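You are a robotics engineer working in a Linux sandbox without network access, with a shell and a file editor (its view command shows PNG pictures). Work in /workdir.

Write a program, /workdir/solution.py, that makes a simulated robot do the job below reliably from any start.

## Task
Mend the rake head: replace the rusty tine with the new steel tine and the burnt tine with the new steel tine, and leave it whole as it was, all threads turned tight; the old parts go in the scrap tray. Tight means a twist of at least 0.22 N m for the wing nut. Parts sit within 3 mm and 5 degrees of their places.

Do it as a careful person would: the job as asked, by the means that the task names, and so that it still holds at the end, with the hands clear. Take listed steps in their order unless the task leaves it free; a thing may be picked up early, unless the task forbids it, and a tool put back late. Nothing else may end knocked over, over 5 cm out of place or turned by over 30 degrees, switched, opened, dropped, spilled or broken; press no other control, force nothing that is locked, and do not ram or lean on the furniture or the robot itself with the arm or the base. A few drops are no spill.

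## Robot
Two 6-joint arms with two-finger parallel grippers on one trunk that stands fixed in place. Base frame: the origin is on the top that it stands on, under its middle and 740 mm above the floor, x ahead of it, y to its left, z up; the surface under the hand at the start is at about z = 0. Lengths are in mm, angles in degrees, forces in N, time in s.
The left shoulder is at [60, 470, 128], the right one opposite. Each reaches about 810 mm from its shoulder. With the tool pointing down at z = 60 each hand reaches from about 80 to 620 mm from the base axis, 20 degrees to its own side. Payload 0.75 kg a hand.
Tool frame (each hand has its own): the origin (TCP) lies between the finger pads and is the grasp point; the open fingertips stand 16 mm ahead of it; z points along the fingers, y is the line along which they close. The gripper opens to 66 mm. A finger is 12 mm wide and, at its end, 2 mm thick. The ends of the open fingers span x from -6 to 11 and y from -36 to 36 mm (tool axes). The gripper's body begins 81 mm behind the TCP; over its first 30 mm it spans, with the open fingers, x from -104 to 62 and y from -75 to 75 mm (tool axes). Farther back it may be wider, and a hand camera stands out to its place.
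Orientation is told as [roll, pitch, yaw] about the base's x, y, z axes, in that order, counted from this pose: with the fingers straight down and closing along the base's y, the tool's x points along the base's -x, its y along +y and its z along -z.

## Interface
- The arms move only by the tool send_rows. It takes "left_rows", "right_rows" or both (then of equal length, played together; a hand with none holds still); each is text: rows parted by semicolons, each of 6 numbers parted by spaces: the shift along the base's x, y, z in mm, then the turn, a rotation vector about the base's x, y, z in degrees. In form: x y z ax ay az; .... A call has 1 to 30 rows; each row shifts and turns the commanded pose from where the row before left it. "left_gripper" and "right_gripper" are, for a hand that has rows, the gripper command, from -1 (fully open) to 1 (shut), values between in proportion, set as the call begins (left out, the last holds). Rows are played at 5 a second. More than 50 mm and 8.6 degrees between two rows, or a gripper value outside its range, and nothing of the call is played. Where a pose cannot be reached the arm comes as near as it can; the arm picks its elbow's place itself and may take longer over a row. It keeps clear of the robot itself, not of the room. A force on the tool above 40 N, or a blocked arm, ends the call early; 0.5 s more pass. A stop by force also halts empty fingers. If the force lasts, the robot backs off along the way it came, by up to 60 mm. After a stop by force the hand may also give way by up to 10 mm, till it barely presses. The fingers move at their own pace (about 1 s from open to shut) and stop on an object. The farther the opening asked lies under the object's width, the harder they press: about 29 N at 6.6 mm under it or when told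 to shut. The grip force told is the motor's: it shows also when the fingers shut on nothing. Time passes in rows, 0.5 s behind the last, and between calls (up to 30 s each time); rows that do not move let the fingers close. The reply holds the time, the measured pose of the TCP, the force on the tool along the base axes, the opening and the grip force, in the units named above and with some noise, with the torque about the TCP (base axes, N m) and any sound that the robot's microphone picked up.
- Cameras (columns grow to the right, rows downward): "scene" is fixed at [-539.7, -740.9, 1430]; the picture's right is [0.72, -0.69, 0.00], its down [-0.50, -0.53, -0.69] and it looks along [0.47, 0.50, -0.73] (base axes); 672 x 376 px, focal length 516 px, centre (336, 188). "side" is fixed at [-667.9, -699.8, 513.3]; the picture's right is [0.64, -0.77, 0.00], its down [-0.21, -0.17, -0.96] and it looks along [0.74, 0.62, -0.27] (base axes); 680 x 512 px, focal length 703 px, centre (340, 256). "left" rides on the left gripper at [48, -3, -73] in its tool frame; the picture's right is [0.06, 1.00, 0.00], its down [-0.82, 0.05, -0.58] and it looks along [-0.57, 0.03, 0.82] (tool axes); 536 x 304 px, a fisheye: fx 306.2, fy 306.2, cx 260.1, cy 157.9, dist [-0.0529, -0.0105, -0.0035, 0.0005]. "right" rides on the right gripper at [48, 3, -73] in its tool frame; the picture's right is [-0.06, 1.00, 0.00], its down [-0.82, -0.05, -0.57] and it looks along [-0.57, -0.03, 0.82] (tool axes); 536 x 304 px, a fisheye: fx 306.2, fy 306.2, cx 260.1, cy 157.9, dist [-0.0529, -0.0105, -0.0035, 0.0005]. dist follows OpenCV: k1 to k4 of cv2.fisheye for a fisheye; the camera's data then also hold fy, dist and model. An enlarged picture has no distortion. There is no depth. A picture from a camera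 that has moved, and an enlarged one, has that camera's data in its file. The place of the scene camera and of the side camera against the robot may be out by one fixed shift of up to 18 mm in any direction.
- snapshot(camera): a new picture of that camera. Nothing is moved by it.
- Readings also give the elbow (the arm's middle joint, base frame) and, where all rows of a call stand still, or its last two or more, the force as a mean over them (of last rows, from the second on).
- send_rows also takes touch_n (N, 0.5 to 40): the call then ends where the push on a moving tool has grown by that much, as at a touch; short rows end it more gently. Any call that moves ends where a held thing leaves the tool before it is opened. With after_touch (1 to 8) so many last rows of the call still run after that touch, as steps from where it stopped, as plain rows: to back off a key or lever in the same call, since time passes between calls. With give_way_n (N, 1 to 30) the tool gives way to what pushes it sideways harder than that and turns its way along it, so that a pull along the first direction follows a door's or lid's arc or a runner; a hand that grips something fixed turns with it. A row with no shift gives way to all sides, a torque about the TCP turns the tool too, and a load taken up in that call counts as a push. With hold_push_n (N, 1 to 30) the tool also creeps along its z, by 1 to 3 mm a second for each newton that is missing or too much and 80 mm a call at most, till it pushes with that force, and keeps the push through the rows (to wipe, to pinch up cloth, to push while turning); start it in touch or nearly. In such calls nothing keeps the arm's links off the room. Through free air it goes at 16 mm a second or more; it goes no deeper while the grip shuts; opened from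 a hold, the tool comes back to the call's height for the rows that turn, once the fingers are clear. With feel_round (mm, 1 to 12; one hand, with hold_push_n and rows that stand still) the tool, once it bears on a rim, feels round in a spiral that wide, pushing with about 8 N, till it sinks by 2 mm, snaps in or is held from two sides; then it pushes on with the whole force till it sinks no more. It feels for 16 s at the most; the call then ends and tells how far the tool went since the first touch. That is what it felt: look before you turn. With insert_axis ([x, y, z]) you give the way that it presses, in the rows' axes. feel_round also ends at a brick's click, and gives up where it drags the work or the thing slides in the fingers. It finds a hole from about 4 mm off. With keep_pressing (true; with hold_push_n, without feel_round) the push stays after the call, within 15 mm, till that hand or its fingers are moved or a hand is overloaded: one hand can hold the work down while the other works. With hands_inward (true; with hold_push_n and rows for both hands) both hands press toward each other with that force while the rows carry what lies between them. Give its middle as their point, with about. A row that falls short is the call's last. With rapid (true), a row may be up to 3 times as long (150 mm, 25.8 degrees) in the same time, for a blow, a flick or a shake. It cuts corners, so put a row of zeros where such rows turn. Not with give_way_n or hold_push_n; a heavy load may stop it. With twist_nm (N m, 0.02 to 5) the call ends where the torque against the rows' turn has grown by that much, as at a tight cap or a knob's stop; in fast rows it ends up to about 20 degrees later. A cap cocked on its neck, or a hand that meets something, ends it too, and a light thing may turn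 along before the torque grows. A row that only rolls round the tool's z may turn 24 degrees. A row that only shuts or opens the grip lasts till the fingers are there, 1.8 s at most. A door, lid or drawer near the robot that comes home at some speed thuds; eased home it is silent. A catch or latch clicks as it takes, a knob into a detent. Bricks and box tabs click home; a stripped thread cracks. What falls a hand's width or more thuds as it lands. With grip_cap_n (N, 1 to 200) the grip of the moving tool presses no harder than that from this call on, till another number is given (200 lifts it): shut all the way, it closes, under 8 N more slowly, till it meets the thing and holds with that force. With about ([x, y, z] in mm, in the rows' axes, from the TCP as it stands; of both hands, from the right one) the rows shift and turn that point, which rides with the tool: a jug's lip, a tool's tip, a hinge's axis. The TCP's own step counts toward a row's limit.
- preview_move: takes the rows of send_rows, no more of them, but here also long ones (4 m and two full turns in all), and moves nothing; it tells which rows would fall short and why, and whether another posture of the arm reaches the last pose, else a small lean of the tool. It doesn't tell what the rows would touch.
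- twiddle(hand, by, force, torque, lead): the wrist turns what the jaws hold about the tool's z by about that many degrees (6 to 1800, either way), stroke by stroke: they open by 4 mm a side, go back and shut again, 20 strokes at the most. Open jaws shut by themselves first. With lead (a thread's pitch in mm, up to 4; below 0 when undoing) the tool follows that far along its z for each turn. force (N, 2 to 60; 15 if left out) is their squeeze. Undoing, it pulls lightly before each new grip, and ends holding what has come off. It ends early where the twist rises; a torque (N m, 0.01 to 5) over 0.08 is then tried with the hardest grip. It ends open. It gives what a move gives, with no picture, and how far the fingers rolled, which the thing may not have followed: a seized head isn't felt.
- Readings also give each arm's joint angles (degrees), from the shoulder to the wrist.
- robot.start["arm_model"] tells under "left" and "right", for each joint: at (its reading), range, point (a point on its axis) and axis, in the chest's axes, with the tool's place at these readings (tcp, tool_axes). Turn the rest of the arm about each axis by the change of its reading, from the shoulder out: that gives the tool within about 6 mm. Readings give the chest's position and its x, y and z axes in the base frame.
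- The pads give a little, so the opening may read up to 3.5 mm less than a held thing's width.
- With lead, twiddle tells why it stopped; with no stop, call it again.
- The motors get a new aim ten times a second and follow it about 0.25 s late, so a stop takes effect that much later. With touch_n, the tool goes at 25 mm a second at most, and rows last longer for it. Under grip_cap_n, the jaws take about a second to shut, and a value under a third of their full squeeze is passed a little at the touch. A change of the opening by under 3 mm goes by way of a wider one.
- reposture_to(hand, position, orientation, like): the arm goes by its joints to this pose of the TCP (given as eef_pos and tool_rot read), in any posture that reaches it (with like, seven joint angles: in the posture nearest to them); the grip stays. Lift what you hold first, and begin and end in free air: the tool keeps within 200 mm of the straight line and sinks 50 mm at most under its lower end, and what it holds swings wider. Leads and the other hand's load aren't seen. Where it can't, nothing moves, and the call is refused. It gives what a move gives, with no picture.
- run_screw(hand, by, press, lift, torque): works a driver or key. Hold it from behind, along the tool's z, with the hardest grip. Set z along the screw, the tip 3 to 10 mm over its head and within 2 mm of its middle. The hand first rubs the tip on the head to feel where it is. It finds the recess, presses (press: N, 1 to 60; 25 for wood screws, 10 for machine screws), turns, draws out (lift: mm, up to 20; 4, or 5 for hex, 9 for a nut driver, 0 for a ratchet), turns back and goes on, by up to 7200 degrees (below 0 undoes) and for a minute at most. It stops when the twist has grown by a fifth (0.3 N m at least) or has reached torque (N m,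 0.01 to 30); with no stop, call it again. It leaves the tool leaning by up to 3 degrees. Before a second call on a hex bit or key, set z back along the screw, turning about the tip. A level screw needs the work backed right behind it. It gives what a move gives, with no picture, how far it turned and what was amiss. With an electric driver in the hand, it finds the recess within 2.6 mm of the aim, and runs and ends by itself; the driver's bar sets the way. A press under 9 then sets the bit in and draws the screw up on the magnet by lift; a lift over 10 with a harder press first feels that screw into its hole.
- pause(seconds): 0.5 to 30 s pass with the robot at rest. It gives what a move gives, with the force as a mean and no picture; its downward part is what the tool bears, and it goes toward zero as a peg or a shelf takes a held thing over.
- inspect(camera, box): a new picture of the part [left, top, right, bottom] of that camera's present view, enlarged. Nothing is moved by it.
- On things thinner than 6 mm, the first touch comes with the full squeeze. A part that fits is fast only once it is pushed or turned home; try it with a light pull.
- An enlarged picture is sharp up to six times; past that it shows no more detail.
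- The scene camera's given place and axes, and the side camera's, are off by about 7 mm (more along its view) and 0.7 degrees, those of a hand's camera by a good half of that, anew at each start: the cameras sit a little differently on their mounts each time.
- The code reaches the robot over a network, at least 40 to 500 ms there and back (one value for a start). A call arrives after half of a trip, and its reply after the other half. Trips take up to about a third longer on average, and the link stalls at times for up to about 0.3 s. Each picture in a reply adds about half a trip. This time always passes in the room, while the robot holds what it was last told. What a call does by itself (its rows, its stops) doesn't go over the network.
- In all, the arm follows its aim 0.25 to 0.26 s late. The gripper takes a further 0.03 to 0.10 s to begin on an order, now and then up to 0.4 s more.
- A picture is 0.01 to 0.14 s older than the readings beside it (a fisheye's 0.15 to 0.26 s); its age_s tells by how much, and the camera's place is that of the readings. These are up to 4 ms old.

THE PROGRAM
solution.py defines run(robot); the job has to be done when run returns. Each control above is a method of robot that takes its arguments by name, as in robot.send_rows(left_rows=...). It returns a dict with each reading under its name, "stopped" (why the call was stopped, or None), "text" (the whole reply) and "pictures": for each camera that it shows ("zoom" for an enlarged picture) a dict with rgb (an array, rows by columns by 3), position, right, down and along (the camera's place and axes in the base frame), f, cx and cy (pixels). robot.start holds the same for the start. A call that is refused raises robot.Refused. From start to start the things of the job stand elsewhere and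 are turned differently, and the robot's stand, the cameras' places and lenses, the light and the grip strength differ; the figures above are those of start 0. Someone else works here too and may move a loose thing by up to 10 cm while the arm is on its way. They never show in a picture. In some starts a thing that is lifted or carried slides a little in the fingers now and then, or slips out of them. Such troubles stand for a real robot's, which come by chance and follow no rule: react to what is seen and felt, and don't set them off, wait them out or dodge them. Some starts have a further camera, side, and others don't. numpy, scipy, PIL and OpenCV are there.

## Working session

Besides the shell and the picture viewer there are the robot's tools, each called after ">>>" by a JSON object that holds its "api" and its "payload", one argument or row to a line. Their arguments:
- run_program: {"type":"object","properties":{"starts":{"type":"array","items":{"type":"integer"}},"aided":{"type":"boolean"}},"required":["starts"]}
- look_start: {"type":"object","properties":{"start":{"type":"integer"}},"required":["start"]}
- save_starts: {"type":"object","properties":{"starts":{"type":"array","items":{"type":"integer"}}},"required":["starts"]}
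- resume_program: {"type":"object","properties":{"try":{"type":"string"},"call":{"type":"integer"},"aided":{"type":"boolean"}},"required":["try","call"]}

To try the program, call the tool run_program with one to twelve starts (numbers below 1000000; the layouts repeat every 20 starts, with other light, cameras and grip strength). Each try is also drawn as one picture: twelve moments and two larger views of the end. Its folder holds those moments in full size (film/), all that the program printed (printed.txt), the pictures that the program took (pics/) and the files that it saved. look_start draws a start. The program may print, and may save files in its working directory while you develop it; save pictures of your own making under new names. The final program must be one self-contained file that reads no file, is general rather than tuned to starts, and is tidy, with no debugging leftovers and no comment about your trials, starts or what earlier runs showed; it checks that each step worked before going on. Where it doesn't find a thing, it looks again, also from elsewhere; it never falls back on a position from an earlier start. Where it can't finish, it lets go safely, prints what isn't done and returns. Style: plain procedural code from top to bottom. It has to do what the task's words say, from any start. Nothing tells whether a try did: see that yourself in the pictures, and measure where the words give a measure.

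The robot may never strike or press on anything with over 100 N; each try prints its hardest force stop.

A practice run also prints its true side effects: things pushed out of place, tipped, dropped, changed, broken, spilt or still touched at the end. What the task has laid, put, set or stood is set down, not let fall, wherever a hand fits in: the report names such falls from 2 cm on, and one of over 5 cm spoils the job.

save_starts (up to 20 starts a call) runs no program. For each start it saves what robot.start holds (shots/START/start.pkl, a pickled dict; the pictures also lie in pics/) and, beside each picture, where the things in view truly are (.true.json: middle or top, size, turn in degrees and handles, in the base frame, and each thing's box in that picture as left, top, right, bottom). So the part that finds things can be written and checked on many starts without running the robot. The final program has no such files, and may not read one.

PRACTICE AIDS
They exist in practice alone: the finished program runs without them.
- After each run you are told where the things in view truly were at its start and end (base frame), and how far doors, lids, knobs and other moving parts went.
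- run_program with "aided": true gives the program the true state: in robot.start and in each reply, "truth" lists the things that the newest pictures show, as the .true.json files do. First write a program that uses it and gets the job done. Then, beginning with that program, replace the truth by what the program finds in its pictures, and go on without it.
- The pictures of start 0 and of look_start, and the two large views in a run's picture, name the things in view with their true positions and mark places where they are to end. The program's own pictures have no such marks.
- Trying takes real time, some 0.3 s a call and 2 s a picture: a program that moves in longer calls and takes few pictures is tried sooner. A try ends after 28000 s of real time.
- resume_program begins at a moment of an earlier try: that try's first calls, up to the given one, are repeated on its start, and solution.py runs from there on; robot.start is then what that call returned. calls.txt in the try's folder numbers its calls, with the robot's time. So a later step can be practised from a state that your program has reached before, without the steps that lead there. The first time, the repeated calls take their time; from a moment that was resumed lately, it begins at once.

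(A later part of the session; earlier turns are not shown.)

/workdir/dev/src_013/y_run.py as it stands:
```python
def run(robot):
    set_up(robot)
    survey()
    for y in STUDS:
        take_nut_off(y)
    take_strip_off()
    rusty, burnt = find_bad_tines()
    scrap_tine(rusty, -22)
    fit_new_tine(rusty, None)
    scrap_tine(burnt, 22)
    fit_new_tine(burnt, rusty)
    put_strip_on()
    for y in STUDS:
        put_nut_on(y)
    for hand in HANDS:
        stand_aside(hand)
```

```bash
cd /workdir; cat src/g_strip.py src/h_tines.py src/y_run.py
```

```text
# ---------------------------------------------------------------- the keeper strip, which both hands carry by its ends

STRIP_OPEN = 46
STRIP_GRIP = 20  # the TCP's height over the strip's underside
END_HOLE = STUDS[-1]


def strip_grasps(pose, half=END_HOLE):
    """Each tool's pose at its end hole of a strip at this pose, with the camera looking inward."""
    return {hand: pointing_down(apply(pose, (0, half * side_of(hand), STRIP_GRIP)), yaw_of(pose) - 90 * side_of(hand))
            for hand in HANDS}


def strip_at(pose):
    """Each tool's pose with which the carried strip is at this pose."""
    grasps = strip_grasps(pose, norm(gap(pose_of('left end'), pose_of('right end'))[:3]) / 2)
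    return {hand: grasps[hand] @ frame(UP * STRIP_GRIP - in_hand(hand, hand + ' end')[:3, 3]) for hand in HANDS}


def carried_strip():
    """The level pose of the carried strip."""
    left, right = (pose_of(hand + ' end')[:3, 3] for hand in HANDS)
    return upright((left + right) / 2, heading(left - right) - 90)


def strip_level(height):
    """The pose right above or below the carried strip at a height of the rake."""
    return raised(carried_strip(), on_rake(0, height)[2] - carried_strip()[2, 3])


def see_strip(hand):
    """Finds a hand's end of the strip: by its edges, and by its end hole or the stud in that."""
    y = END_HOLE * side_of(hand)
    if whereabouts('strip') == 'rake':
        view = look(hand)
        return strip_on_rake(view) and anchor(view, 'rake', STUD, (0, y, STUD_TOP), NUT_SEAT)
    view = look(hand, needed=['strip'])
    return view['good'] and anchor(view, 'strip', STRIP_HOLE, (0, y, STRIP_HEIGHT))


def strip_on_rake(view):
    points = apply(pose_of('rake'), [(x, y, NUT_SEAT) for x in (-9, 9) for y in range(-195, 196, 5)])
    return share_in(view, GREEN, points[norm(points - view['pose'][:3, 3]).argsort()[:50]]) > .7


def find_strip():
    """Finds the lost strip, on the rake or on the table."""
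    last = pose_of('strip')[:3, 3]
    if strip_on_rake(look_down_on('left', on_rake(100, 0), 250)):
        return note('strip', STRIP, 'rake', frame(UP * STRIP_SEAT), [.5, .5, .1, 0, 0, .15])
    for view in views_round(last):
        before, seen = memory(), search(view, 'strip', STRIP, np.arange(-60, 61, 2))
        if seen is not None:
            note('strip', STRIP, None, seen, [50, 50, 0, 0, 0, 20])
            if best_fit(view, ['strip'], [seen @ frame((0, y, 0)) for y in (0, -16, 16, -32, 32)]):
                return
        recall(before)
    require(False, 'the keeper strip is nowhere to be seen')


def see_held_strip(hand):
    """Finds anew how a hand holds its end of the strip; returns the picture."""
    loosen(hand + ' end', [.3, 1.5, 1.5, 1.5, .7, .5])
    view = look(hand, needed=[hand + ' end'])
    seen = anchor(view, hand + ' end', STRIP_HOLE, (0, 0, STRIP_HEIGHT)) or view['good']
    require(holds(hand, STRIP_END) and seen, 'the keeper strip does not show in the jaws')
    return view


def pick_up_strip():
    if whereabouts('strip') == 'lost':
        find_strip()
    loosen('strip', [.5, .5, 0, 0, 0, .15] if whereabouts('strip') == 'rake' else [2, 2, 0, 0, 0, 1])
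    for hand in HANDS:
        travel(hand, raised(strip_grasps(pose_of('strip'))[hand], 45), **jaws(STRIP_OPEN, hand))
        expect('strip', see_strip(hand), 'the keeper strip is not where it was')
    settle(strip_grasps(raised(pose_of('strip'), 26)), tolerance=1.5)
    require(not move(strip_grasps(pose_of('strip')), speed=7, free=True), 'a hand met something at the keeper strip')
    expect('strip', all([see_strip(hand) for hand in HANDS]), 'the keeper strip is not between the jaws')
    settle(strip_grasps(pose_of('strip')))
    grip(0, *HANDS)
    expect('strip', all(holds(hand, STRIP_END) for hand in HANDS), 'the jaws missed the keeper strip')
    for hand in HANDS:
        end = pose_of('strip') @ upright((0, END_HOLE * side_of(hand), 0), 90 + 90 * side_of(hand))
        note(hand + ' end', STRIP_END, hand, inverse(pose_of(hand)) @ end, [1, 1, 1, 0, 0, 0])
    lose('strip')
    require(not lift(42, *HANDS, speed=4), 'the keeper strip does not come up')
    for hand in HANDS:
        see_held_strip(hand)


def carry_strip(*poses):
    """Carries the strip through some level poses, turning it by small steps."""
    stops = [carried_strip()]
    for pose in poses:
        start, step = stops[-1], gap(stops[-1], pose)
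        count = int(abs(step[5]) / 5) + 1
        stops += [upright(start[:3, 3] + step[:3] * f, yaw_of(start) + step[5] * f) for f in np.arange(1, count + 1) / count]
    require(not move(*map(strip_at, stops[1:]), speed=16), 'the keeper strip was stopped on its way')


def let_go_of_strip():
    grip(STRIP_OPEN, *HANDS)
    for hand in HANDS:
        del THING[hand + ' end']
    lift(45, *HANDS)


def raise_strip():
    """Lifts the carried strip straight up till it is higher than the studs."""
    for _ in range(3):
        if min(pose_of(hand + ' end')[2, 3] for hand in HANDS) < on_rake(0, STUD_TOP + 6)[2]:
            require(not move(strip_at(strip_level(STUD_TOP + 14)), speed=7), 'the keeper strip does not come up')


def lay_strip_down():
    place = strip_place()
    raise_strip()
    carry_strip(raised(place, STUD_TOP + 14), raised(place, 25))
    for hand in HANDS:
        see_held_strip(hand)
    set_down(strip_at(place))
    require(all(holds(hand, STRIP_END) for hand in HANDS), 'the keeper strip has left the jaws')
    note('strip', STRIP, None, place, [3, 3, 0, 0, 0, 1])
    let_go_of_strip()
    expect('strip', all([see_strip(hand) for hand in HANDS]), 'the keeper strip does not lie where it was put')


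def take_strip_off():
    if 'left end' not in THING:
        pick_up_strip()
    lay_strip_down()


def thread_strip():
    """Lowers the strip over the studs, one end first, which then guides the other; returns whether it got down."""
    first = min(HANDS, key=press_depth)
    goals = strip_at(pose_of('rake') @ frame(UP * (STUD_TOP - 5)))
    if not feel_down({hand: raised(goal, 13 * (hand != first)) for hand, goal in goals.items()}, [first]):
        return False
    for height in (STUD_TOP - 6, STUD_TOP - 15, STRIP_SEAT + 2.5):
        if not feel_down(strip_at(strip_level(height)), HANDS):
            return False
    move({hand: raised(pose_of(hand), -press_depth(hand) - 1.5) for hand in HANDS}, speed=3)
    for hand in HANDS:
        see_held_strip(hand)
    offsets = np.array([pose_of(hand + ' end')[:3, 3] - on_rake(END_HOLE * side_of(hand), STRIP_SEAT) for hand in HANDS])
    return offsets[:, 2].max() < 4 and norm(offsets[:, :2]).max() < 6


def put_strip_on():
    if 'left end' not in THING:
        pick_up_strip()
    over = lambda x, height: pose_of('rake') @ frame((x, 0, STUD_TOP + height))
    raise_strip()
    carry_strip(over(-45, 14))
    loosen('rake', [.4, .4, .05, 0, 0, .08])
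    for hand in HANDS:
        anchor(see_held_strip(hand), 'rake', STUD, (0, END_HOLE * side_of(hand), STUD_TOP), STRIP_SEAT)
    carry_strip(over(0, 12))
    for hand in HANDS:
        see_held_strip(hand)
    settle(strip_at(over(0, 7)), UP * STRIP_GRIP)
    require(thread_strip(), 'the keeper strip does not go over the studs')
    note('strip', STRIP, 'rake', frame(UP * STRIP_SEAT), [.5, .5, .1, 0, 0, .15])
    let_go_of_strip()
    expect('strip', all([see_strip(hand) for hand in HANDS]), 'the keeper strip does not lie on the tines')


# ---------------------------------------------------------------- the tines

TINE_OPEN = 28
TINE_RISE = TINE_LENGTH - HEAD_HEIGHT  # how far a seated tine rises before its tip is out
NECK = 5                               # how far below its top a tine is held
BLOCK_HEADS = [(x, y, 127) for x in (-25, 25) for y in (-28, 28)]
BLOCK_TOP = 72


def tine_yaw(hand):
    """The heading with the fingers on either side of the row of studs, and the camera toward the shoulder."""
    return yaw_of(pose_of('rake')) - 90 * side_of(hand)


def tine_grasp(hand, head, lean):
    return pointing_down(head - UP * (5.5 - lean / 16), tine_yaw(hand), lean) @ frame(-PINCH)


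def lean_at(hand, y):
    """The least lean with which a hand reaches high enough to draw a tine through a hole of the rake."""
    top = on_rake(y, STRIP_SEAT + TINE_RISE + 16)
    return next((lean for lean in range(0, 46, 2) if posture_for(hand, tine_grasp(hand, top, lean)) is not None), 90)


def head_colours():
    """The colour of each tine's head, from the picture that sees it from most nearly above."""
    best = {y: (0, None) for y in TINE_HOLES}
    disc = np.array([[(x, y, 0) for x in range(-3, 4)] for y in range(-3, 4)])
    for hand in HANDS:
        view = look_down_on(hand, on_rake(100 * side_of(hand), 0), 250)
        for y in TINE_HOLES:
            pixels = project(view, on_rake(y, STRIP_SEAT) + disc)
            steepness = unit(view['pose'][:3, 3] - on_rake(y, STRIP_SEAT))[2]
            if (pixels > 0).all() and (pixels < view['size'] - 1).all() and steepness > best[y][0]:
                best[y] = steepness, np.median(sample(view['rgb'], pixels), (0, 1))
    return {y: colour for y, (_, colour) in best.items() if colour is not None}


def find_bad_tines():
    """Notes the rusty tine and the burnt one; returns their holes."""
    colours = head_colours()
    brightness = {y: colour.mean() for y, colour in colours.items()}
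    redness = {y: chroma(colour) @ (1, -1) for y, colour in colours.items()}
    burnt = min(colours, key=brightness.get)
    rusty = max((y for y in colours if y != burnt), key=redness.get)
    require(brightness[burnt] < .7 * np.median(list(brightness.values()))
            and redness[rusty] > np.median(list(redness.values())) + .25, 'the bad tines cannot be told from the good')
    note('rusty tine', TINE, 'rake', frame((0, rusty, STRIP_SEAT)))
    note('burnt tine', TINE, 'rake', frame((0, burnt, STRIP_SEAT)))
    return rusty, burnt


def see_held_tine(hand, name, floor=-1):
    """Finds how a tine hangs in the jaws; returns the picture. A slant that takes its tip out of view is kept as noted."""
    view, before = take(hand, apply(pose_of(hand), PINCH + UP * 35), 200), THING[name]['pose']
    swings = [*np.arange(-16, 25, 8) - pitch_of(before)] + [0] * int(not -20 < pitch_of(before) < 45)
    guesses = [pose_of(hand) @ pose for pose in pitched(before, -NECK, swings)]
    require(holds(hand, TINE) and see(view, name, guesses, [1.2, .4, 1.8, .8, 2.5, 0], floor, 1), 'a tine does not show in the jaws')
    held = THING[name]['pose']
    if 20 < pitch_of(held) < pitch_of(before):
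        THING[name]['pose'] = pitched(held, -NECK, [pitch_of(before) - pitch_of(held)])[0]
    return view


def see_standing_tine(view, name):
    """A tine may lean in the block; in the rake it stands true and tells the filter where that is."""
    if whereabouts(name) == 'rake':
        return anchor(view, name, TINE, (0, 0, 0), BEAM_TOP - 1)
    return see(view, name, [pose_of(name)], [2, 2, 0, 2.5, 2.5, 0], BLOCK_TOP)


def see_lying_tine(view, name, spread=2.5):
    pose = pose_of(name)
    return see(view, name, [pose @ frame(UP * shift) for shift in (0, -spread * 2, spread * 2)], [spread] * 3 + [3, 3, 0])


def find_tine(name):
    if whereabouts(name) == 'lost':
        seats = [('rake', [frame((0, y, STRIP_SEAT))], BEAM_TOP - 1) for y in TINE_HOLES]
        seats += [('block', [frame(head)], BLOCK_TOP) for head in BLOCK_HEADS]
        find_again(name, {'rusty tine': RUST, 'burnt tine': SOOT}.get(name, STEEL), seats)


def choose_new_tine(hand, name):
    """Notes one of the tines that stand in the block."""
    loosen('block', [2, 2, 0, 0, 0, 1])
    view = look_down_on(hand, pose_of('block')[:3, 3], 235)
    if view['share'].get('block', 0) < .45:
        require(any(find_block(view) for view in views_round(pose_of('block')[:3, 3])), 'the new tines are not to be seen')
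        view = look_down_on(hand, pose_of('block')[:3, 3], 235)
    pose = spot(view, TINE, [pose_of('block') @ frame(head) for head in BLOCK_HEADS], [2.5, 2.5, 0, 2.5, 2.5, 0], BLOCK_TOP)
    note(name, TINE, 'block', frame() if pose is None else inverse(pose_of('block')) @ pose)
    expect(name, pose is not None, 'there is no new tine in the block')


def draw_tine(hand, name, lean):
    """Grips the head of a standing tine and draws it straight up out of its hole."""
    require(lean < 90, 'a tine is out of reach')
    grasp, in_rake = lambda: tine_grasp(hand, pose_of(name)[:3, 3], lean), whereabouts(name) == 'rake'
    stand_aside(other(hand))
    travel(hand, raised(grasp(), 45), **jaws(TINE_OPEN, hand))
    seen = see_standing_tine(look(hand), name)
    settle({hand: raised(grasp(), 18)}, PINCH, 1.2)
    expect(name, see_standing_tine(look(hand), name) or seen, 'a tine is not where it was')
    require(not move({hand: grasp()}, speed=6, free=True), 'a hand met something at a tine')
    settle({hand: grasp()}, PINCH, .8)
    grip(0, hand)
    expect(name, holds(hand, TINE), 'the jaws missed a tine')
    note(name, TINE, hand, inverse(grasp()) @ upright(pose_of(name)[:3, 3], tine_yaw(hand)))
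    goal = raised(pose_of(hand), TINE_RISE + 14 if in_rake else 55)
    for _ in range(3):
        if pose_of(hand)[2, 3] < goal[2, 3] - 5:
            move({hand: goal}, speed=7)
    require(holds(hand, TINE) and pose_of(hand)[2, 3] > goal[2, 3] - 8, 'a tine does not come out')
    if in_rake:
        loosen('rake', [.5, .5, .05, 0, 0, .1])
        move({hand: frame(pose_of('rake')[:3, 0] * -70) @ goal})


def lying_grasps(name):
    neck, way = apply(pose_of(name), -UP * NECK) + UP, heading(pose_of(name)[:, 2])
    return [pointing_down(neck, way + flip, lean) @ frame(-PINCH) for lean in LEANS for flip in (0, 180)]


def pick_up_tine(hands, name):
    """Takes a lying tine by its head, with the first of these hands if that can be."""
    hand, first = choose_grasp(hands, name, lying_grasps(name), TINE_OPEN)
    grasp = lambda height: backed(nearest_pose(hand, lying_grasps(name)), height)
    stand_aside(other(hand))
    travel(hand, backed(first, 60))
    for height in (24, 7):
        expect(name, see_lying_tine(look(hand), name), 'a tine is not where it lay')
        settle({hand: grasp(height)}, PINCH, 1)
    move({hand: grasp(0)}, speed=3)
    held = inverse(grasp(0)) @ pose_of(name)
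    grip(0, hand)
    expect(name, holds(hand, TINE), 'the jaws missed a tine')
    note(name, TINE, hand, held)
    move({hand: backed(pose_of(hand), 110)}, speed=10)
    see_held_tine(hand, name)


def straighten_tine(hand, name, lean):
    """Pushes a tine's shaft against the side of the beam, till it has turned in the jaws and is upright at this lean."""
    held = THING[name]['pose']
    slant, pivot = np.clip(pitch_of(held) - lean, -35, 35), apply(held, -UP * NECK)
    ways = [[pose_of('rake') @ pointing_down((side * away, y, BEAM_TOP + 38), 90 - 90 * side * np.sign(slant), lean + more) @ frame(-pivot)
             for away, more in ((115, slant), (25, slant), (22, 0), (60, 0))] for y in (100, -100, 60, -60) for side in (-1, 1)]
    ways = [way for way in ways if all(posture_for(hand, raised(pose, 20)) is not None for pose in way)]
    start = best_pose(hand, [way[0] for way in ways])
    require(start is not None, 'there is no way to set a tine straight')
    travel(hand, start)
    move(*[{hand: pose} for pose in next(way for way in ways if way[0] is start)[1:]], speed=7)
    THING[name]['pose'] = pitched(held, -NECK, [lean - pitch_of(held)])[0]
    lift(50, hand)
    see_held_tine(hand, name)


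def arc_down(name, place):
    """The upright tool's poses in which a tine, its tip on a surface, turns in the jaws till it lies along a place's x."""
    held, length = THING[name]['pose'], TINE_LENGTH - NECK
    way = -1 if pitch_of(held) < -10 else 1
    return [place @ frame((length * np.sin(slant) - 52 * way, 0, length * np.cos(slant)), DOWN) @ frame(-apply(held, -UP * NECK))
            for slant in np.linspace(np.clip(pitch_of(held), -86, 86), 86 * way, 9) * RAD]


def bring_tine_over(hand, name, places, leave_out=()):
    """Takes the tine in the hand to the best of some places for laying it down; returns that and a picture from there."""
    ends = [raised(arc_down(name, place)[-1], 110) for place in places]
    end = best_pose(hand, ends, leave_out)
    require(end is not None, 'there is no way to lay a tine down')
    place = next(place for place, pose in zip(places, ends) if pose is end)
    travel(hand, raised(arc_down(name, place)[0], 55))
    view = look(hand)
    see_held_tine(hand, name)
    return place, view


def lay_tine_down(hand, name, place):
    """Stands the tine's tip on the surface, lowers its head and lets go; returns a picture from above."""
    arc = arc_down(name, place)
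    require(not move({hand: raised(arc[0], 12)}, free=True), 'a tine was stopped on its way')
    move({hand: raised(arc[0], -press_depth(hand))}, speed=3)
    offset = np.clip(pose_of(hand)[2, 3] - arc[0][2, 3], -4, 6) - 1
    move(*[{hand: raised(pose, offset)} for pose in arc[1:]], speed=7)
    require(holds(hand, TINE), 'a tine has left the jaws')
    head = apply(pose_of(name), -UP * NECK)
    way = np.sign((head - place[:3, 3]) @ place[:3, 0])
    grip(TINE_OPEN, hand)
    put(name, None, frame((*head[:2], place[2, 3] + 6.7), place[:3, :3] @ rot((0, 87.5 * way, 0))) @ frame(UP * NECK))
    lift(60, hand)
    return look_down_on(hand, place[:3, 3], 200)


def lay_tine_aside(hand, name):
    place = parking_place(hand, np.array([100., 0, 0]))
    place = bring_tine_over(hand, name, [upright(place, yaw) for yaw in (90, -90)])[0]
    expect(name, see_lying_tine(lay_tine_down(hand, name, place), name, 4), 'a tine does not lie where it was put')


def fetch_tine(hand, name, lean):
    """Gets a tine into a hand from wherever it is."""
    if whereabouts(name) in ('rake', 'block'):
        draw_tine(hand, name, lean_at(hand, THING[name]['pose'][1, 3]) if whereabouts(name) == 'rake' else lean)
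    if whereabouts(name) == 'table':
        pick_up_tine([hand, other(hand)], name)
    if whereabouts(name) == other(hand) or abs(pitch_of(THING[name]['pose'])) > 100:
        lay_tine_aside(whereabouts(name), name)
        pick_up_tine([hand], name)


def see_tray():
    """Finds the tray anew; if it is not where it was thought to be, a second look from right above it follows."""
    for _ in range(2):
        before = pose_of('tray')[:3, 3]
        require(any(map(find_tray, views_round(before))), 'the scrap tray is not to be seen')
        if norm(pose_of('tray')[:3, 3] - before) < 15:
            break


def tray_in_place(view, least):
    rim = [(x, y, 16) for x in range(-64, 65, 4) for y in range(-68, 69, 4) if max(abs(x), abs(y) - 4) > 52]
    return share_in(view, RED, apply(pose_of('tray'), rim)) > least


def in_tray(name):
    ends = apply(inverse(pose_of('tray')) @ pose_of(name), [(0, 0, 0), (0, 0, -TINE_LENGTH)])
    return whereabouts(name) in ('table', 'tray') and np.abs(ends[:, :2]).max() < 80 and ends[:, 2].max() < 30


def scrap_tine(name, aside):
    """Lays an old tine in the scrap tray, so far aside from its middle."""
    see_tray()
    find_tine(name)
    if not in_tray(name):
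        hand = nearest_hand(pose_of('tray')[:3, 3])
        fetch_tine(hand, name, 0)
        see_held_tine(hand, name)
        places = [pose_of('tray') @ upright((aside, 0, TRAY_FLOOR), yaw) for yaw in (90, -90)]
        place, view = bring_tine_over(hand, name, places, ['tray'])
        require(tray_in_place(view, .84), 'the scrap tray is not where it was')
        view = lay_tine_down(hand, name, place)
        expect(name, tray_in_place(view, .7) and see_lying_tine(view, name, 4) and in_tray(name), 'an old tine does not lie in the tray')
    put(name, 'tray', pose_of(name))


def insert_tine(hand, name, y):
    """Threads the tine in the hand through a hole of the rake, seats it and lets go."""
    at = lambda x, rise: {hand: carried_to(hand, name, upright(apply(pose_of('rake'), (x, y, STRIP_SEAT + rise)), tine_yaw(hand)))}
    tip = lambda: apply(THING[name]['pose'], -UP * TINE_LENGTH)
    swung = lambda held: abs(pitch_of(THING[name]['pose']) - pitch_of(held))
    stand_aside(other(hand))
    if pitch_of(THING[name]['pose']) > 22 or posture_for(hand, at(0, TINE_RISE + 13)[hand]) is None:
        straighten_tine(hand, name, lean_at(hand, y) + 2)
    travel(hand, at(-55, TINE_RISE + 13)[hand])
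    for _ in range(5):
        require(not move(at(-11, TINE_RISE + 12), free=True), 'a new tine was stopped on its way')
        look(hand)
        before = THING[name]['pose']
        view = see_held_tine(hand, name)
        if swung(before) > 3:
            continue
        require(anchor(view, 'rake', BEAM_HOLE, (0, y, BEAM_TOP)), 'the empty hole does not show')
        settle(at(0, TINE_RISE + 5), tip(), .6)
        move(plumb(at(0, TINE_RISE - 9 - press_depth(hand))), speed=3)
        before, sunk = THING[name]['pose'], apply(pose_of(hand), tip()) - on_rake(y, BEAM_TOP)
        see_held_tine(hand, name, BEAM_TOP)
        if sunk[2] < -5 and norm(sunk[:2]) < 4 and swung(before) < 15:
            THING[name]['pose'] = before
            break
        lift(25, hand, speed=6)
    else:
        require(False, 'a new tine does not go into its hole')
    move(at(0, -press_depth(hand)), speed=7)
    require(holds(hand, TINE) and pose_of(name)[2, 3] < on_rake(y, STRIP_SEAT + 8)[2], 'a new tine does not go home')
    grip(TINE_OPEN, hand)
    note(name, TINE, 'rake', frame((0, y, STRIP_SEAT)))
    lift(45, hand)
    expect(name, see_standing_tine(look(hand), name), 'a new tine does not show in its hole')


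def fit_tine(hand, name, y):
    """Puts a new tine into a hole of the rake."""
    if name not in THING:
        choose_new_tine(hand, name)
    find_tine(name)
    if whereabouts(name) != 'rake' or THING[name]['pose'][1, 3] != y:
        fetch_tine(hand, name, lean_at(hand, y))
        insert_tine(hand, name, y)


# ---------------------------------------------------------------- the job

def laden(hand):
    """Whether the jaws are shut on something thicker than a stud."""
    return gripping(hand) and opening_of(hand) > 8.5


def lower_and_release(hand):
    """Puts whatever a hand has got hold of in an unknown way down on the table."""
    place = parking_place(hand, pose_of(hand)[:3, 3])
    tool = best_pose(hand, [pointing_down(place + UP * 20, yaw) for yaw in range(0, 360, 30)], clear=110)
    require(tool is not None, 'there is no room to put a part down')
    travel(hand, raised(tool, 110))
    move({hand: tool}, speed=5, touch_n=15)
    grip(66, hand)


def back_off(hand):
    if pose_of(hand)[2, 3] < 185:
        lift(35, hand, speed=7)
    rise_clear(hand)


def regain_footing():
    """After a trouble: notes what has left the jaws, lets go of what is not being carried, and backs off."""
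    for hand in HANDS:
        unsettle(hand, 2)
    if 'left end' in THING:
        if all(holds(hand, STRIP_END) for hand in HANDS):
            return
        note('strip', STRIP, None, carried_strip())
        lose('strip')
        for hand in HANDS:
            if holds(hand, STRIP_END):
                move({hand: raised(pose_of(hand), STRIP_GRIP - pose_of(hand)[2, 3])}, speed=5, touch_n=12)
        let_go_of_strip()
    for hand in HANDS:
        for name in carried_by(hand):
            if laden(hand):
                back_off(hand)
            if not holds(hand, THING[name]['shape']):
                if laden(hand):
                    lower_and_release(hand)
                lose(name)
        if not carried_by(hand):
            grip(np.clip(opening_of(hand) + 16, TINE_OPEN, 66), hand)
            back_off(hand)


def attempt(step, *arguments):
    """Runs a step; after a trouble it is taken up again from the state that things are in then."""
    for tries in range(8):
        try:
            if tries:
                regain_footing()
            return step(*arguments)
        except Exception as trouble:
            complaint = str(trouble)
            print('trouble:', complaint)
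    raise RuntimeError(complaint)


def empty_hands():
    regain_footing()
    if 'left end' in THING:
        lay_strip_down()
    for hand in HANDS:
        for name in carried_by(hand):
            (park_nut if THING[name]['shape'] is NUT else lay_tine_aside)(hand, name)


def withdraw():
    grip(66, *HANDS)
    for hand in HANDS:
        stand_aside(hand)


def mend(to_do):
    """Does the job, and strikes each of its stages off the list when that is done."""
    attempt(survey)
    for y in STUDS:
        attempt(take_nut_off, y)
    attempt(take_strip_off)
    rusty, burnt = attempt(find_bad_tines)
    hand = nearest_hand(pose_of('block')[:3, 3])

    attempt(scrap_tine, 'rusty tine', 22)
    attempt(fit_tine, hand, 'first new tine', rusty)
    to_do.pop(0)

    attempt(scrap_tine, 'burnt tine', -22)
    if lean_at(hand, burnt) <= 14:
        attempt(fit_tine, hand, 'second new tine', burnt)
    else:  # the hand at the block is too far from this hole, so the other one passes the first tine on
        attempt(fit_tine, other(hand), 'first new tine', burnt)
        attempt(fit_tine, hand, 'second new tine', rusty)
    to_do.pop(0)

    attempt(put_strip_on)
    to_do.pop(0)
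    for y in STUDS:
        attempt(put_nut_on, y)
    to_do.pop(0)


def run(robot):
    to_do = ['replacing the rusty tine', 'replacing the burnt tine', 'putting the keeper strip back', 'tightening the wing nuts']
    set_up(robot)
    with suppress(RuntimeError):
        mend(to_do)
    with suppress(RuntimeError):
        attempt(empty_hands)
    with suppress(RuntimeError):
        attempt(withdraw)
    print('Not done: %s.' % ', '.join(to_do) if to_do else 'The rake head is mended.')
```

```bash
cd /workdir; cat src/b_model.py; cat dev/harness.py dev/build.sh dev/x_drop.py dev/t19.py
```

```text
# ---------------------------------------------------------------- the arms and the filter

JOINT_OFFSET = [1.5, 1.5, 1.5, 2.5, 2.5, 4]  # spread of each reading's fixed error
JOINT_FLEX = [0, .8, .8, .4, .5, 0]          # ... of its error under the arm's weight
JOINT_DRIFT = [.1, .12, .15, .2, .2, .25]    # ... of what changes from posture to posture
JOINT_PLAY = [.1, .05, .05, .1, .1, .15]     # ... of what changes with the way it last turned

# The friction model of an arm: each joint's dead band, its fixed sag, its sag under weight, and a drift in height.
FRICTION_GUESS = [.27, .7, .45, .12, .25, .25] + [0, -.1, .3, 0, -1.3, .3] + [0] * 6 + [0]
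FRICTION_SPREAD = [.08, .2, .2, .06, .1, .1] + [.1, .3, .3, .1, .6, .3] + [0, .5, .5, .3, 1, 0] + [3]
FRICTION_DRIFT = [.005] * 6 + [.02, .03, .03, .02, .04, .04] + [0] * 6 + [.35]


def kinematics(hand, angles):
    """The tool's pose at these angles, and the twist that one degree of each joint gives."""
    arm, pose, twists = ARM[hand], np.eye(4), []
    for axis, point, angle in zip(arm['axes'], arm['points'], angles - arm['zero']):
        direction, turn = pose[:3, :3] @ axis, rot(axis * angle)
        twists.append([*skew(apply(pose, point)) @ direction * RAD, *direction])
        pose = pose @ frame(point - turn @ point, turn)
    return pose @ arm['tool'], np.array(twists).T


def jacobian(twists, point):
    return np.vstack([twists[:3] - skew(point) @ twists[3:] * RAD, twists[3:]])


def angles_for(hand, goal, angles):
    """The joint angles near the given ones that put the tool at the goal, or None."""
    for _ in range(25):
        pose, twists = kinematics(hand, angles)
        error = gap(pose, goal)
        if np.abs(error).max() < .005:
            return angles
        step = np.linalg.lstsq(jacobian(twists, pose[:3, 3]), error, rcond=None)[0]
        angles = angles + step * min(1, 15 / np.abs(step).max())
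    return None


def levers(hand, angles):
    """How hard the hand's weight turns each joint, as a share of the most it can."""
    pose, twists = kinematics(hand, angles)
    return jacobian(twists, apply(pose, (0, 0, -100)))[2] / RAD / 500


def misreading(hand, angles):
    """The matrix that turns an arm's part of the state into the errors of its joint readings."""
    return np.hstack([np.eye(6), np.eye(6), np.diag(levers(hand, angles)), np.diag(ARM[hand]['heading'])])


def joint_errors(hand, angles):
    return misreading(hand, angles) @ WORLD['state'][ARM[hand]['slot']]


def new_slot(spread):
    start = len(WORLD['state'])
    WORLD['state'] = np.r_[WORLD['state'], np.zeros(len(spread))]
    WORLD['cov'] = block_diag(WORLD['cov'], np.diag(np.square(spread)))
    return np.arange(start, start + len(spread))


def note(name, form, on, pose, spread=0):
    """Notes a thing afresh at a pose on its carrier (None: the table), known to within a spread."""
    slot = THING[name]['slot'] if name in THING else new_slot(np.zeros(6))
    WORLD['state'][slot] = WORLD['cov'][slot] = WORLD['cov'][:, slot] = 0
    THING[name] = dict(shape=form, on=on, pose=pose, slot=slot)
    loosen(name, spread)


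def loosen(name, spread):
    slot = THING[name]['slot']
    WORLD['cov'][slot, slot] += np.square(spread)


def unsettle(hand, millimetres):
    """Makes the filter less sure of where a hand truly is."""
    slot = ARM[hand]['slot'][:6]
    WORLD['cov'][slot, slot] += np.square(JOINT_DRIFT) * millimetres ** 2


def put(name, on, pose):
    """Notes a known thing on a carrier, at a pose in the base frame."""
    note(name, THING[name]['shape'], on, inverse(pose_of(on)) @ pose)


def lose(name):
    """Notes that a thing has to be searched for, beginning where it was last."""
    put(name, None, pose_of(name))
    THING[name]['lost'] = True


def whereabouts(name):
    return 'lost' if 'lost' in THING[name] else THING[name]['on'] or 'table'


def locate(name):
    """The true pose of a hand or a thing, and the twist that each number of the state gives it."""
    state = WORLD['state']
    if name is None:
        return np.eye(4), np.zeros((6, len(state)))
    if name in HANDS:
        arm, effect = ARM[name], np.zeros((6, len(state)))
        matrix = misreading(name, arm['angles'])
        pose, twists = kinematics(name, arm['angles'] + matrix @ state[arm['slot']])
        effect[:, arm['slot']] = twists @ matrix
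        return pose, effect
    thing = THING[name]
    pose, effect = locate(thing['on'])
    offset = state[thing['slot']]
    pose = pose @ thing['pose'] @ frame(offset[:3], rot(offset[3:]))
    turn = pose[:3, :3]
    effect[:, thing['slot']] += np.block([[turn, skew(pose[:3, 3]) @ turn * RAD], [0 * turn, turn]])
    return pose, effect


def pose_of(name):
    return locate(name)[0]


def memory():
    """All that the filter believes now, for recall."""
    return WORLD['state'].copy(), WORLD['cov'].copy(), {name: dict(thing) for name, thing in THING.items()}


def recall(belief):
    WORLD['state'], WORLD['cov'] = belief[0].copy(), belief[1].copy()
    THING.clear()
    THING.update({name: dict(thing) for name, thing in belief[2].items()})


def set_read_pose(hand, pose, guess):
    """Takes in a new reading of a tool's pose; the farther it went, the less its drift is known."""
    arm = ARM[hand]
    angles = angles_for(hand, pose, guess)
    angles = guess if angles is None else angles
    moved = angles - arm['angles']
    arm['heading'] = np.clip(arm['heading'] + moved / .15, -1, 1)
    kept, slot = np.exp(-norm(moved * [1, 1, 1, .5, .5, .1]) / 60), arm['slot'][:6]
    WORLD['state'][slot] *= kept
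    WORLD['cov'][slot] *= kept
    WORLD['cov'][:, slot] *= kept
    WORLD['cov'][slot, slot] += (1 - kept ** 2) * np.square(JOINT_DRIFT)
    arm['angles'] = angles


def read_pose(reading, hand):
    turn = Rotation.from_euler('xyz', reading[hand + '_tool_rot'], degrees=True).as_matrix()
    return frame(reading[hand + '_eef_pos'], turn @ DOWN)


def camera_pose(picture):
    return frame(picture['position'], squared_up(np.column_stack([picture[k] for k in ('right', 'down', 'along')])))


def reading_of(hand, name):
    return WORLD['reading'][hand + '_' + name]


def gripping(hand):
    return reading_of(hand, 'grasp_force') > 3


def take_reading(reading):
    WORLD['reading'] = reading
    for hand in HANDS:
        set_read_pose(hand, read_pose(reading, hand), np.array(reading_of(hand, 'joint angles'))[JOINTS])
        THING[hand + ' fingers']['shape'] = fingers(reading_of(hand, 'gripper_width'))


def set_up(robot):
    start = robot.start
    WORLD.update(robot=robot, reading=start, finds=[], state=np.zeros(0), cov=np.zeros((0, 0)))
    ARM.clear()
    THING.clear()
    chest = frame(start['chest position'], squared_up(np.transpose(start['chest axes'])))
    for hand in HANDS:
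        model, pose, picture = start['arm_model'][hand], read_pose(start, hand), start['pictures'][hand]
        axes, points, zero, limits = (np.array(model[k], float)[JOINTS] for k in ('axis', 'point', 'at', 'range'))
        ARM[hand] = dict(
            axes=unit(axes) @ chest[:3, :3].T, points=apply(chest, points), zero=zero, limits=limits,
            tool=chest @ frame(model['tcp'], squared_up(np.transpose(model['tool_axes']))),
            angles=zero, heading=np.zeros(6), lens=lens_of(picture), mount=inverse(pose) @ camera_pose(picture),
            friction=np.array(FRICTION_GUESS, float), friction_cov=np.diag(np.square(FRICTION_SPREAD)),
            command=frame(pose[:3, 3] + UP * 3, DOWN) if tilt_of(pose) > 176 and abs(yaw_of(pose)) < 2 else pose,
            slot=new_slot(JOINT_DRIFT + JOINT_OFFSET + JOINT_FLEX + JOINT_PLAY))
        mount = ARM[hand]['mount']
        note(hand + ' mount', shape([]), hand, frame(mount[:3, 3]), [4, 4, 6, .5, .5, .5])
        note(hand + ' camera', shape([]), hand + ' mount', frame(rotation=mount[:3, :3]))
        note(hand + ' body', HAND, hand, frame())
        note(hand + ' fingers', fingers(66), hand, frame())
    note('trunk', TRUNK, None, frame())
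    take_reading(start)




# ======================= development harness =======================
import os, pickle, time, traceback, functools
np.set_printoptions(suppress=True, linewidth=220, precision=2)
_T = open('trace.txt', 'w', buffering=1); _D = dict(depth=0, calls=0, log=[], step=0, skip=0, t0=time.time(), pic=0)
def _f(v):
    if isinstance(v, np.ndarray) and v.shape == (4, 4): return '<%.1f %.1f %.1f y%.1f t%.1f>' % (*v[:3, 3], yaw_of(v), min(tilt_of(v), 180 - tilt_of(v)))
    if isinstance(v, dict): return 'view%s' % v.get('n', '') if 'rgb' in v else ' '.join(k[0] + _f(x) for k, x in v.items())
    if isinstance(v, float): return '%.2f' % v
    if isinstance(v, (list, tuple)): return '[%s]' % ','.join(map(_f, v)) if len(v) < 8 else '[%d]' % len(v)
    return str(v)[:90]
def tr(*a): _T.write('%4d ' % _D['calls'] + ' ' * _D['depth'] + ' '.join(x if isinstance(x, str) else _f(x) for x in a) + '\n')
class _Proxy:
    def __init__(s, r): s.r = r; s.start = r.start; s.Refused = r.Refused
    def __getattr__(s, n):
        def f(**k):
            r = getattr(s.r, n)(**k); _D['calls'] += 1
            _D['log'].append(dict(name=n, args=k, n=_D['calls'], r={a: b for a, b in r.items() if a not in ('pictures',)}))
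            if r.get('stopped'): tr('STOP', r['stopped'][:110])
            for key in r:
                if 'sound' in key or 'heard' in key or 'microphone' in key: tr('SOUND', key, str(r[key]))
            return r
        return f
def _overlay(v, form=None, T=None, col=(255, 0, 255)):
    im = v.get('im')
    if im is None: im = v['im'] = cv2.resize(v['rgb'].clip(0, 255).astype(np.uint8), None, fx=v['sc'], fy=v['sc'], interpolation=cv2.INTER_CUBIC)
    def dot(p, col): q = np.round((p + .5) * v['sc'] - .5).astype(int).clip(-9, 9999); cv2.rectangle(im, tuple(q.tolist()), tuple(q.tolist()), col, -1)
    if form is None:
        for n, (local, normal, seen, found, reach) in v.get('matches', {}).items():
            px = project(v, apply(pose_of(n), local))
            for p, f, e in zip(px, found, np.abs(((seen - px) * normal).sum(1))): dot(p, (0, 255, 0) if f and e < 1.5 else (255, 255, 0) if f else (255, 0, 0))
    else:
        c = form['contour']; P = apply(T, c[:, :3]); f = (c[:, 6:9] @ T[:3, :3].T * unit(v['pose'][:3, 3] - P)).sum(1)
        for p in project(v, P[(f > c[:, 9]) & (f < c[:, 10])]): dot(p, col)
    cv2.imwrite('v%04d.jpg' % v['n'], im[..., ::-1], [1, 88])
_SH = ('STAND', 'RAKE', 'STRIP', 'STRIP_END', 'NUT', 'TINE', 'BLOCK', 'TRAY', 'HAND', 'TRUNK', 'STUD', 'STRIP_HOLE', 'BEAM_HOLE')
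for _n in _SH: globals()[_n]['label'] = _n
def _state(): return dict(world={k: v for k, v in WORLD.items() if k != 'robot'}, arm=ARM, thing=THING)
def _wrap(name, after=None, quiet=False):
    f = globals().get(name)
    if f is None: return
    def g(*a, **k):
        if not quiet: tr(name, *a, *['%s=%s' % (x, _f(y)) for x, y in k.items()])
        pre = pose_of(a[0]['hand']) if name == 'fit' else None
        _D['depth'] += 1
        try: r = f(*a, **k)
        finally: _D['depth'] -= 1
        if after: after(r, a, k, pre)
        return r
    g.__name__ = name; globals()[name] = g
def _a_take(r, a, k, pre):
    r['n'] = _D['calls']; r['sc'] = 2 if r['dist'] is not None else 1
    pickle.dump(dict(_state(), view=dict(r, rgb=r['rgb'].astype(np.uint8))), open('s%04d.pkl' % r['n'], 'wb'))
def _a_fit(r, a, k, pre):
    v = a[0]; tr('fit', v, r, gap(pre, pose_of(v['hand'])), ' '.join('%s %.2f' % (n, s) for n, s in v['share'].items())); _overlay(v)
def _a_pin(r, a, k, pre): _D.setdefault('pins', []).append((float(r[0]), r[1], a[2]))
def _a_spot(r, a, k, pre):
    pins = _D.pop('pins', []); best = max(pins, key=lambda p: p[0])
    tr('spot', a[0], a[1]['label'], 'FOUND' if r is not None else 'NONE', '%.2f of %d' % (best[0], len(pins)), best[1], 'shift', (inverse(best[2]) @ best[1])[:3, 3], rotvec((inverse(best[2]) @ best[1])[:3, :3]))
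    _overlay(a[0], a[1], best[1], (255, 0, 255) if r is not None else (0, 0, 255))
def _a_see(r, a, k, pre):
    p = THING[a[1]]['pose']
    if r and THING[a[1]]['on'] in HANDS: tr('  held', p[:3, 3], rotvec(p[:3, :3] @ DOWN), 'pitch %.1f' % pitch_of(p))
def print(*a):
    import builtins, sys
    tr('PRINT', ' '.join(map(str, a))); builtins.print(_D['calls'], *a)
    e = sys.exc_info()[1]
    if e is not None and not isinstance(e, RuntimeError): tr(traceback.format_exc())
    elif e is not None: tr('   in', ' > '.join('%s:%d' % (f.name, f.lineno) for f in traceback.extract_tb(e.__traceback__) if f.name != 'g'))
def _hs(h): return 'F%s Tz%.2f w%.1f' % (np.array(reading_of(h, 'force')), reading_of(h, 'wrist_torque')[2], reading_of(h, 'gripper_width'))
def _a_go(r, a, k, pre):
    goals = {a[0]: a[1]} if isinstance(a[0], str) else [x for x in a if isinstance(x, dict)][-1]
    for h, goal in goals.items(): tr(' = off', gap(goal, pose_of(h)), _hs(h))
def _a_follow(r, a, k, pre):
    _D['log'][-1]['follow'] = {h: dict(err=p[-1] - true_angles(h), lag=lag_of(h), fric=friction(h, ARM[h]['angles']), free=k.get('free'), n=len(p)) for h, p in a[0].items()}
_wrap('take', _a_take, True); _wrap('fit', _a_fit, True); _wrap('pinpoint', _a_pin, True); _wrap('spot', _a_spot, True); _wrap('see', _a_see, True); _wrap('share_in', lambda r, a, k, pre: tr('share_in', a[0], a[1], float(r)), True); _wrap('follow', _a_follow, True)
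for _n in ('move', 'settle', 'travel'): _wrap(_n, _a_go)
_wrap('roll', lambda r, a, k, pre: tr('roll', _f(a[1]), pose_of(a[0]), _hs(a[0])), True)
_wrap('grip', lambda r, a, k, pre: [tr('grip', _f(a[0]), pose_of(h), _hs(h)) for h in a[1:]], True)
_wrap('head_colours', lambda r, a, k, pre: tr('colours', ' '.join('%d:%.0f/%.2f' % (y, c.mean(), chroma(c) @ (1, -1)) for y, c in r.items())), True)
_wrap('feel_down', lambda r, a, k, pre: tr('  felt', str(r)))
for _n in 'thread_strip rise_clear regain_footing find_again unscrew lift_nut park_nut pick_up_nut slip_nut_over run_down tighten pick_up_strip lay_strip_down draw_tine pick_up_tine lay_tine_down insert_tine see_tray'.split(): _wrap(_n)
_wrap('tighten', lambda r, a, k, pre: tr('  tight', str(r)), True)
_wrap('stroke', lambda r, a, k, pre: tr('  nut height %.2f' % nut_height(a[1])), True)
_wrap('search', lambda r, a, k, pre: tr('search', a[1], r if r is not None else 'None'), True)
def _top(name):
    f = globals().get(name)
    if f is None: return
    def g(*a, **k):
        if _D['depth']: return f(*a, **k)
        _D['step'] += 1
        if _D['step'] <= _D['skip']: return _D['results'][_D['step']]
        tr('==== step', _D['step'], a[0].__name__, *a[1:], 'clock %.0f' % WORLD['reading']['clock'], 'real %.0f' % (time.time() - _D['t0'])); _D['depth'] += 1
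        try: r = f(*a, **k)
        finally: _D['depth'] -= 1
        _D.setdefault('results', {})[_D['step']] = r
        pickle.dump(dict(_state(), step=_D['step'], calls=_D['calls'], results=_D['results']), open('ck%02d_%d.pkl' % (_D['step'], _D['calls']), 'wb'))
        return r
    globals()[name] = g
for _n in TOP: _top(_n)
_run, _set_up = run, set_up
def set_up(robot):
    if RESUME is None: return _set_up(robot)
    c = pickle.load(open(RESUME, 'rb')); WORLD.update(c['world'], robot=robot); ARM.update(c['arm']); THING.update(c['thing'])
    _D.update(skip=c['step'], calls=c['calls'], results=c['results'])
    for n, t in THING.items():
        if 'label' in t['shape']: t['shape'] = globals()[t['shape']['label']]
def run(robot):
    try:
        _run(_Proxy(robot))
        if 'extra' in globals(): extra()
    except Exception:
        tr(traceback.format_exc()); print(traceback.format_exc().splitlines()[-1])
    finally:
        tr('END real %.0f' % (time.time() - _D['t0'])); pickle.dump(_D['log'], open('log.pkl', 'wb'))
#!/bin/bash
# build.sh final | build.sh dev [resume.pkl|-] [extra.py]
cd /workdir
cat src/[a-y]*.py > solution.py
if [ "$1" != final ]; then
  if [ -n "$2" ] && [ "$2" != - ]; then echo -e "\nRESUME = '$(realpath $2)'" >> solution.py; else echo -e "\nRESUME = None" >> solution.py; fi
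  echo "TOP = '$(cat dev/top.txt)'.split()" >> solution.py
  [ -n "$3" ] && cat $3 >> solution.py
  cat dev/harness.py >> solution.py
fi
python3 -m py_compile solution.py && wc -l solution.py

# ======================= recovery test (practice only) =======================
_X = dict(rows=None)
class _Done(BaseException): pass
_send0 = send
def send(plans, **options):
    hand = next(iter(plans))
    names = carried_by(hand) if len(plans) == 1 else []
    if _X['rows'] is None or not names or not gripping(hand) or options or 'left end' in THING: return _send0(plans, **options)
    if _X['rows'] >= len(plans[hand]) - 1:
        _X['rows'] = max(_X['rows'] - len(plans[hand]), 0); return _send0(plans, **options)
    k, _X['rows'] = _X['rows'] + 1, None
    _send0({hand: plans[hand][:k]}); tr('TESTDROP', str(names[0]), pose_of(hand))
    _send0({hand: [ARM[hand]['command']] * 2}, **jaws(opening_of(hand) + 14, hand))
    _send0({hand: [ARM[hand]['command']] * 2}, **jaws(0, hand))
    return 'the held thing left the tool'
def run_down(hand, nut):
    stroke(hand, nut, -1, press=press_depth(hand) + 2, twist_nm=.3); grip(NUT_OPEN, hand); lift(35, hand); raise _Done
def attempt(step, *arguments):
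    for tries in range(5):
        try:
            if tries: regain_footing()
            return step(*arguments)
        except _Done: return
        except Exception as trouble: print('trouble:', str(trouble))
    print('GAVE UP', step.__name__)
    with suppress(Exception): empty_hands()
def mend(to_do):
    global strip_place
    rng = np.random.default_rng(int(abs(WORLD['reading']['left_eef_pos'][0] * 10 + WORLD['reading']['right_eef_pos'][1] * 1000)))
    def drop(p, most): _X['rows'] = int(rng.integers(4, most)) if rng.random() < p else None
    attempt(survey)
    for y in STUDS: drop(.33, 24); attempt(take_nut_off, y)
    drop(0, 9); nominal = strip_place; s = rng.choice([-1, 1])
    shift = upright((rng.uniform(-5, 18), s * rng.uniform(55, 90), 0), rng.uniform(-4, 4))
    strip_place = lambda: nominal() @ shift
    attempt(take_strip_off)
    rusty, burnt = attempt(find_bad_tines)
    hand = nearest_hand(pose_of('block')[:3, 3])
    drop(.75, 42); attempt(scrap_tine, 'rusty tine', 22)
    drop(1, 36); attempt(fit_tine, hand, 'first new tine', rusty)
    drop(.75, 42); attempt(scrap_tine, 'burnt tine', -22)
    drop(.5, 36); attempt(fit_tine, hand, 'second new tine', burnt)
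    drop(0, 9); strip_place = nominal; put('strip', None, nominal())
    attempt(put_strip_on)
    for y in STUDS: drop(.33, 30); attempt(put_nut_on, y)
    drop(0, 9)
import pickle,sys,numpy as np
L=pickle.load(open(f'/workdir/runs/{sys.argv[1]}/log.pkl','rb'))
for e in L:
    if int(sys.argv[2])<=e['n']<=int(sys.argv[3]):
        T=[t for t in e['r'].get('truth',[]) if any(k in t['name'] for k in sys.argv[4:])]
        if T: print(e['n'],e['name'],' | '.join('%s %s y%s t%s'%(t['name'],t['centre'],t.get('yaw'),t.get('tilt')) for t in T))
```

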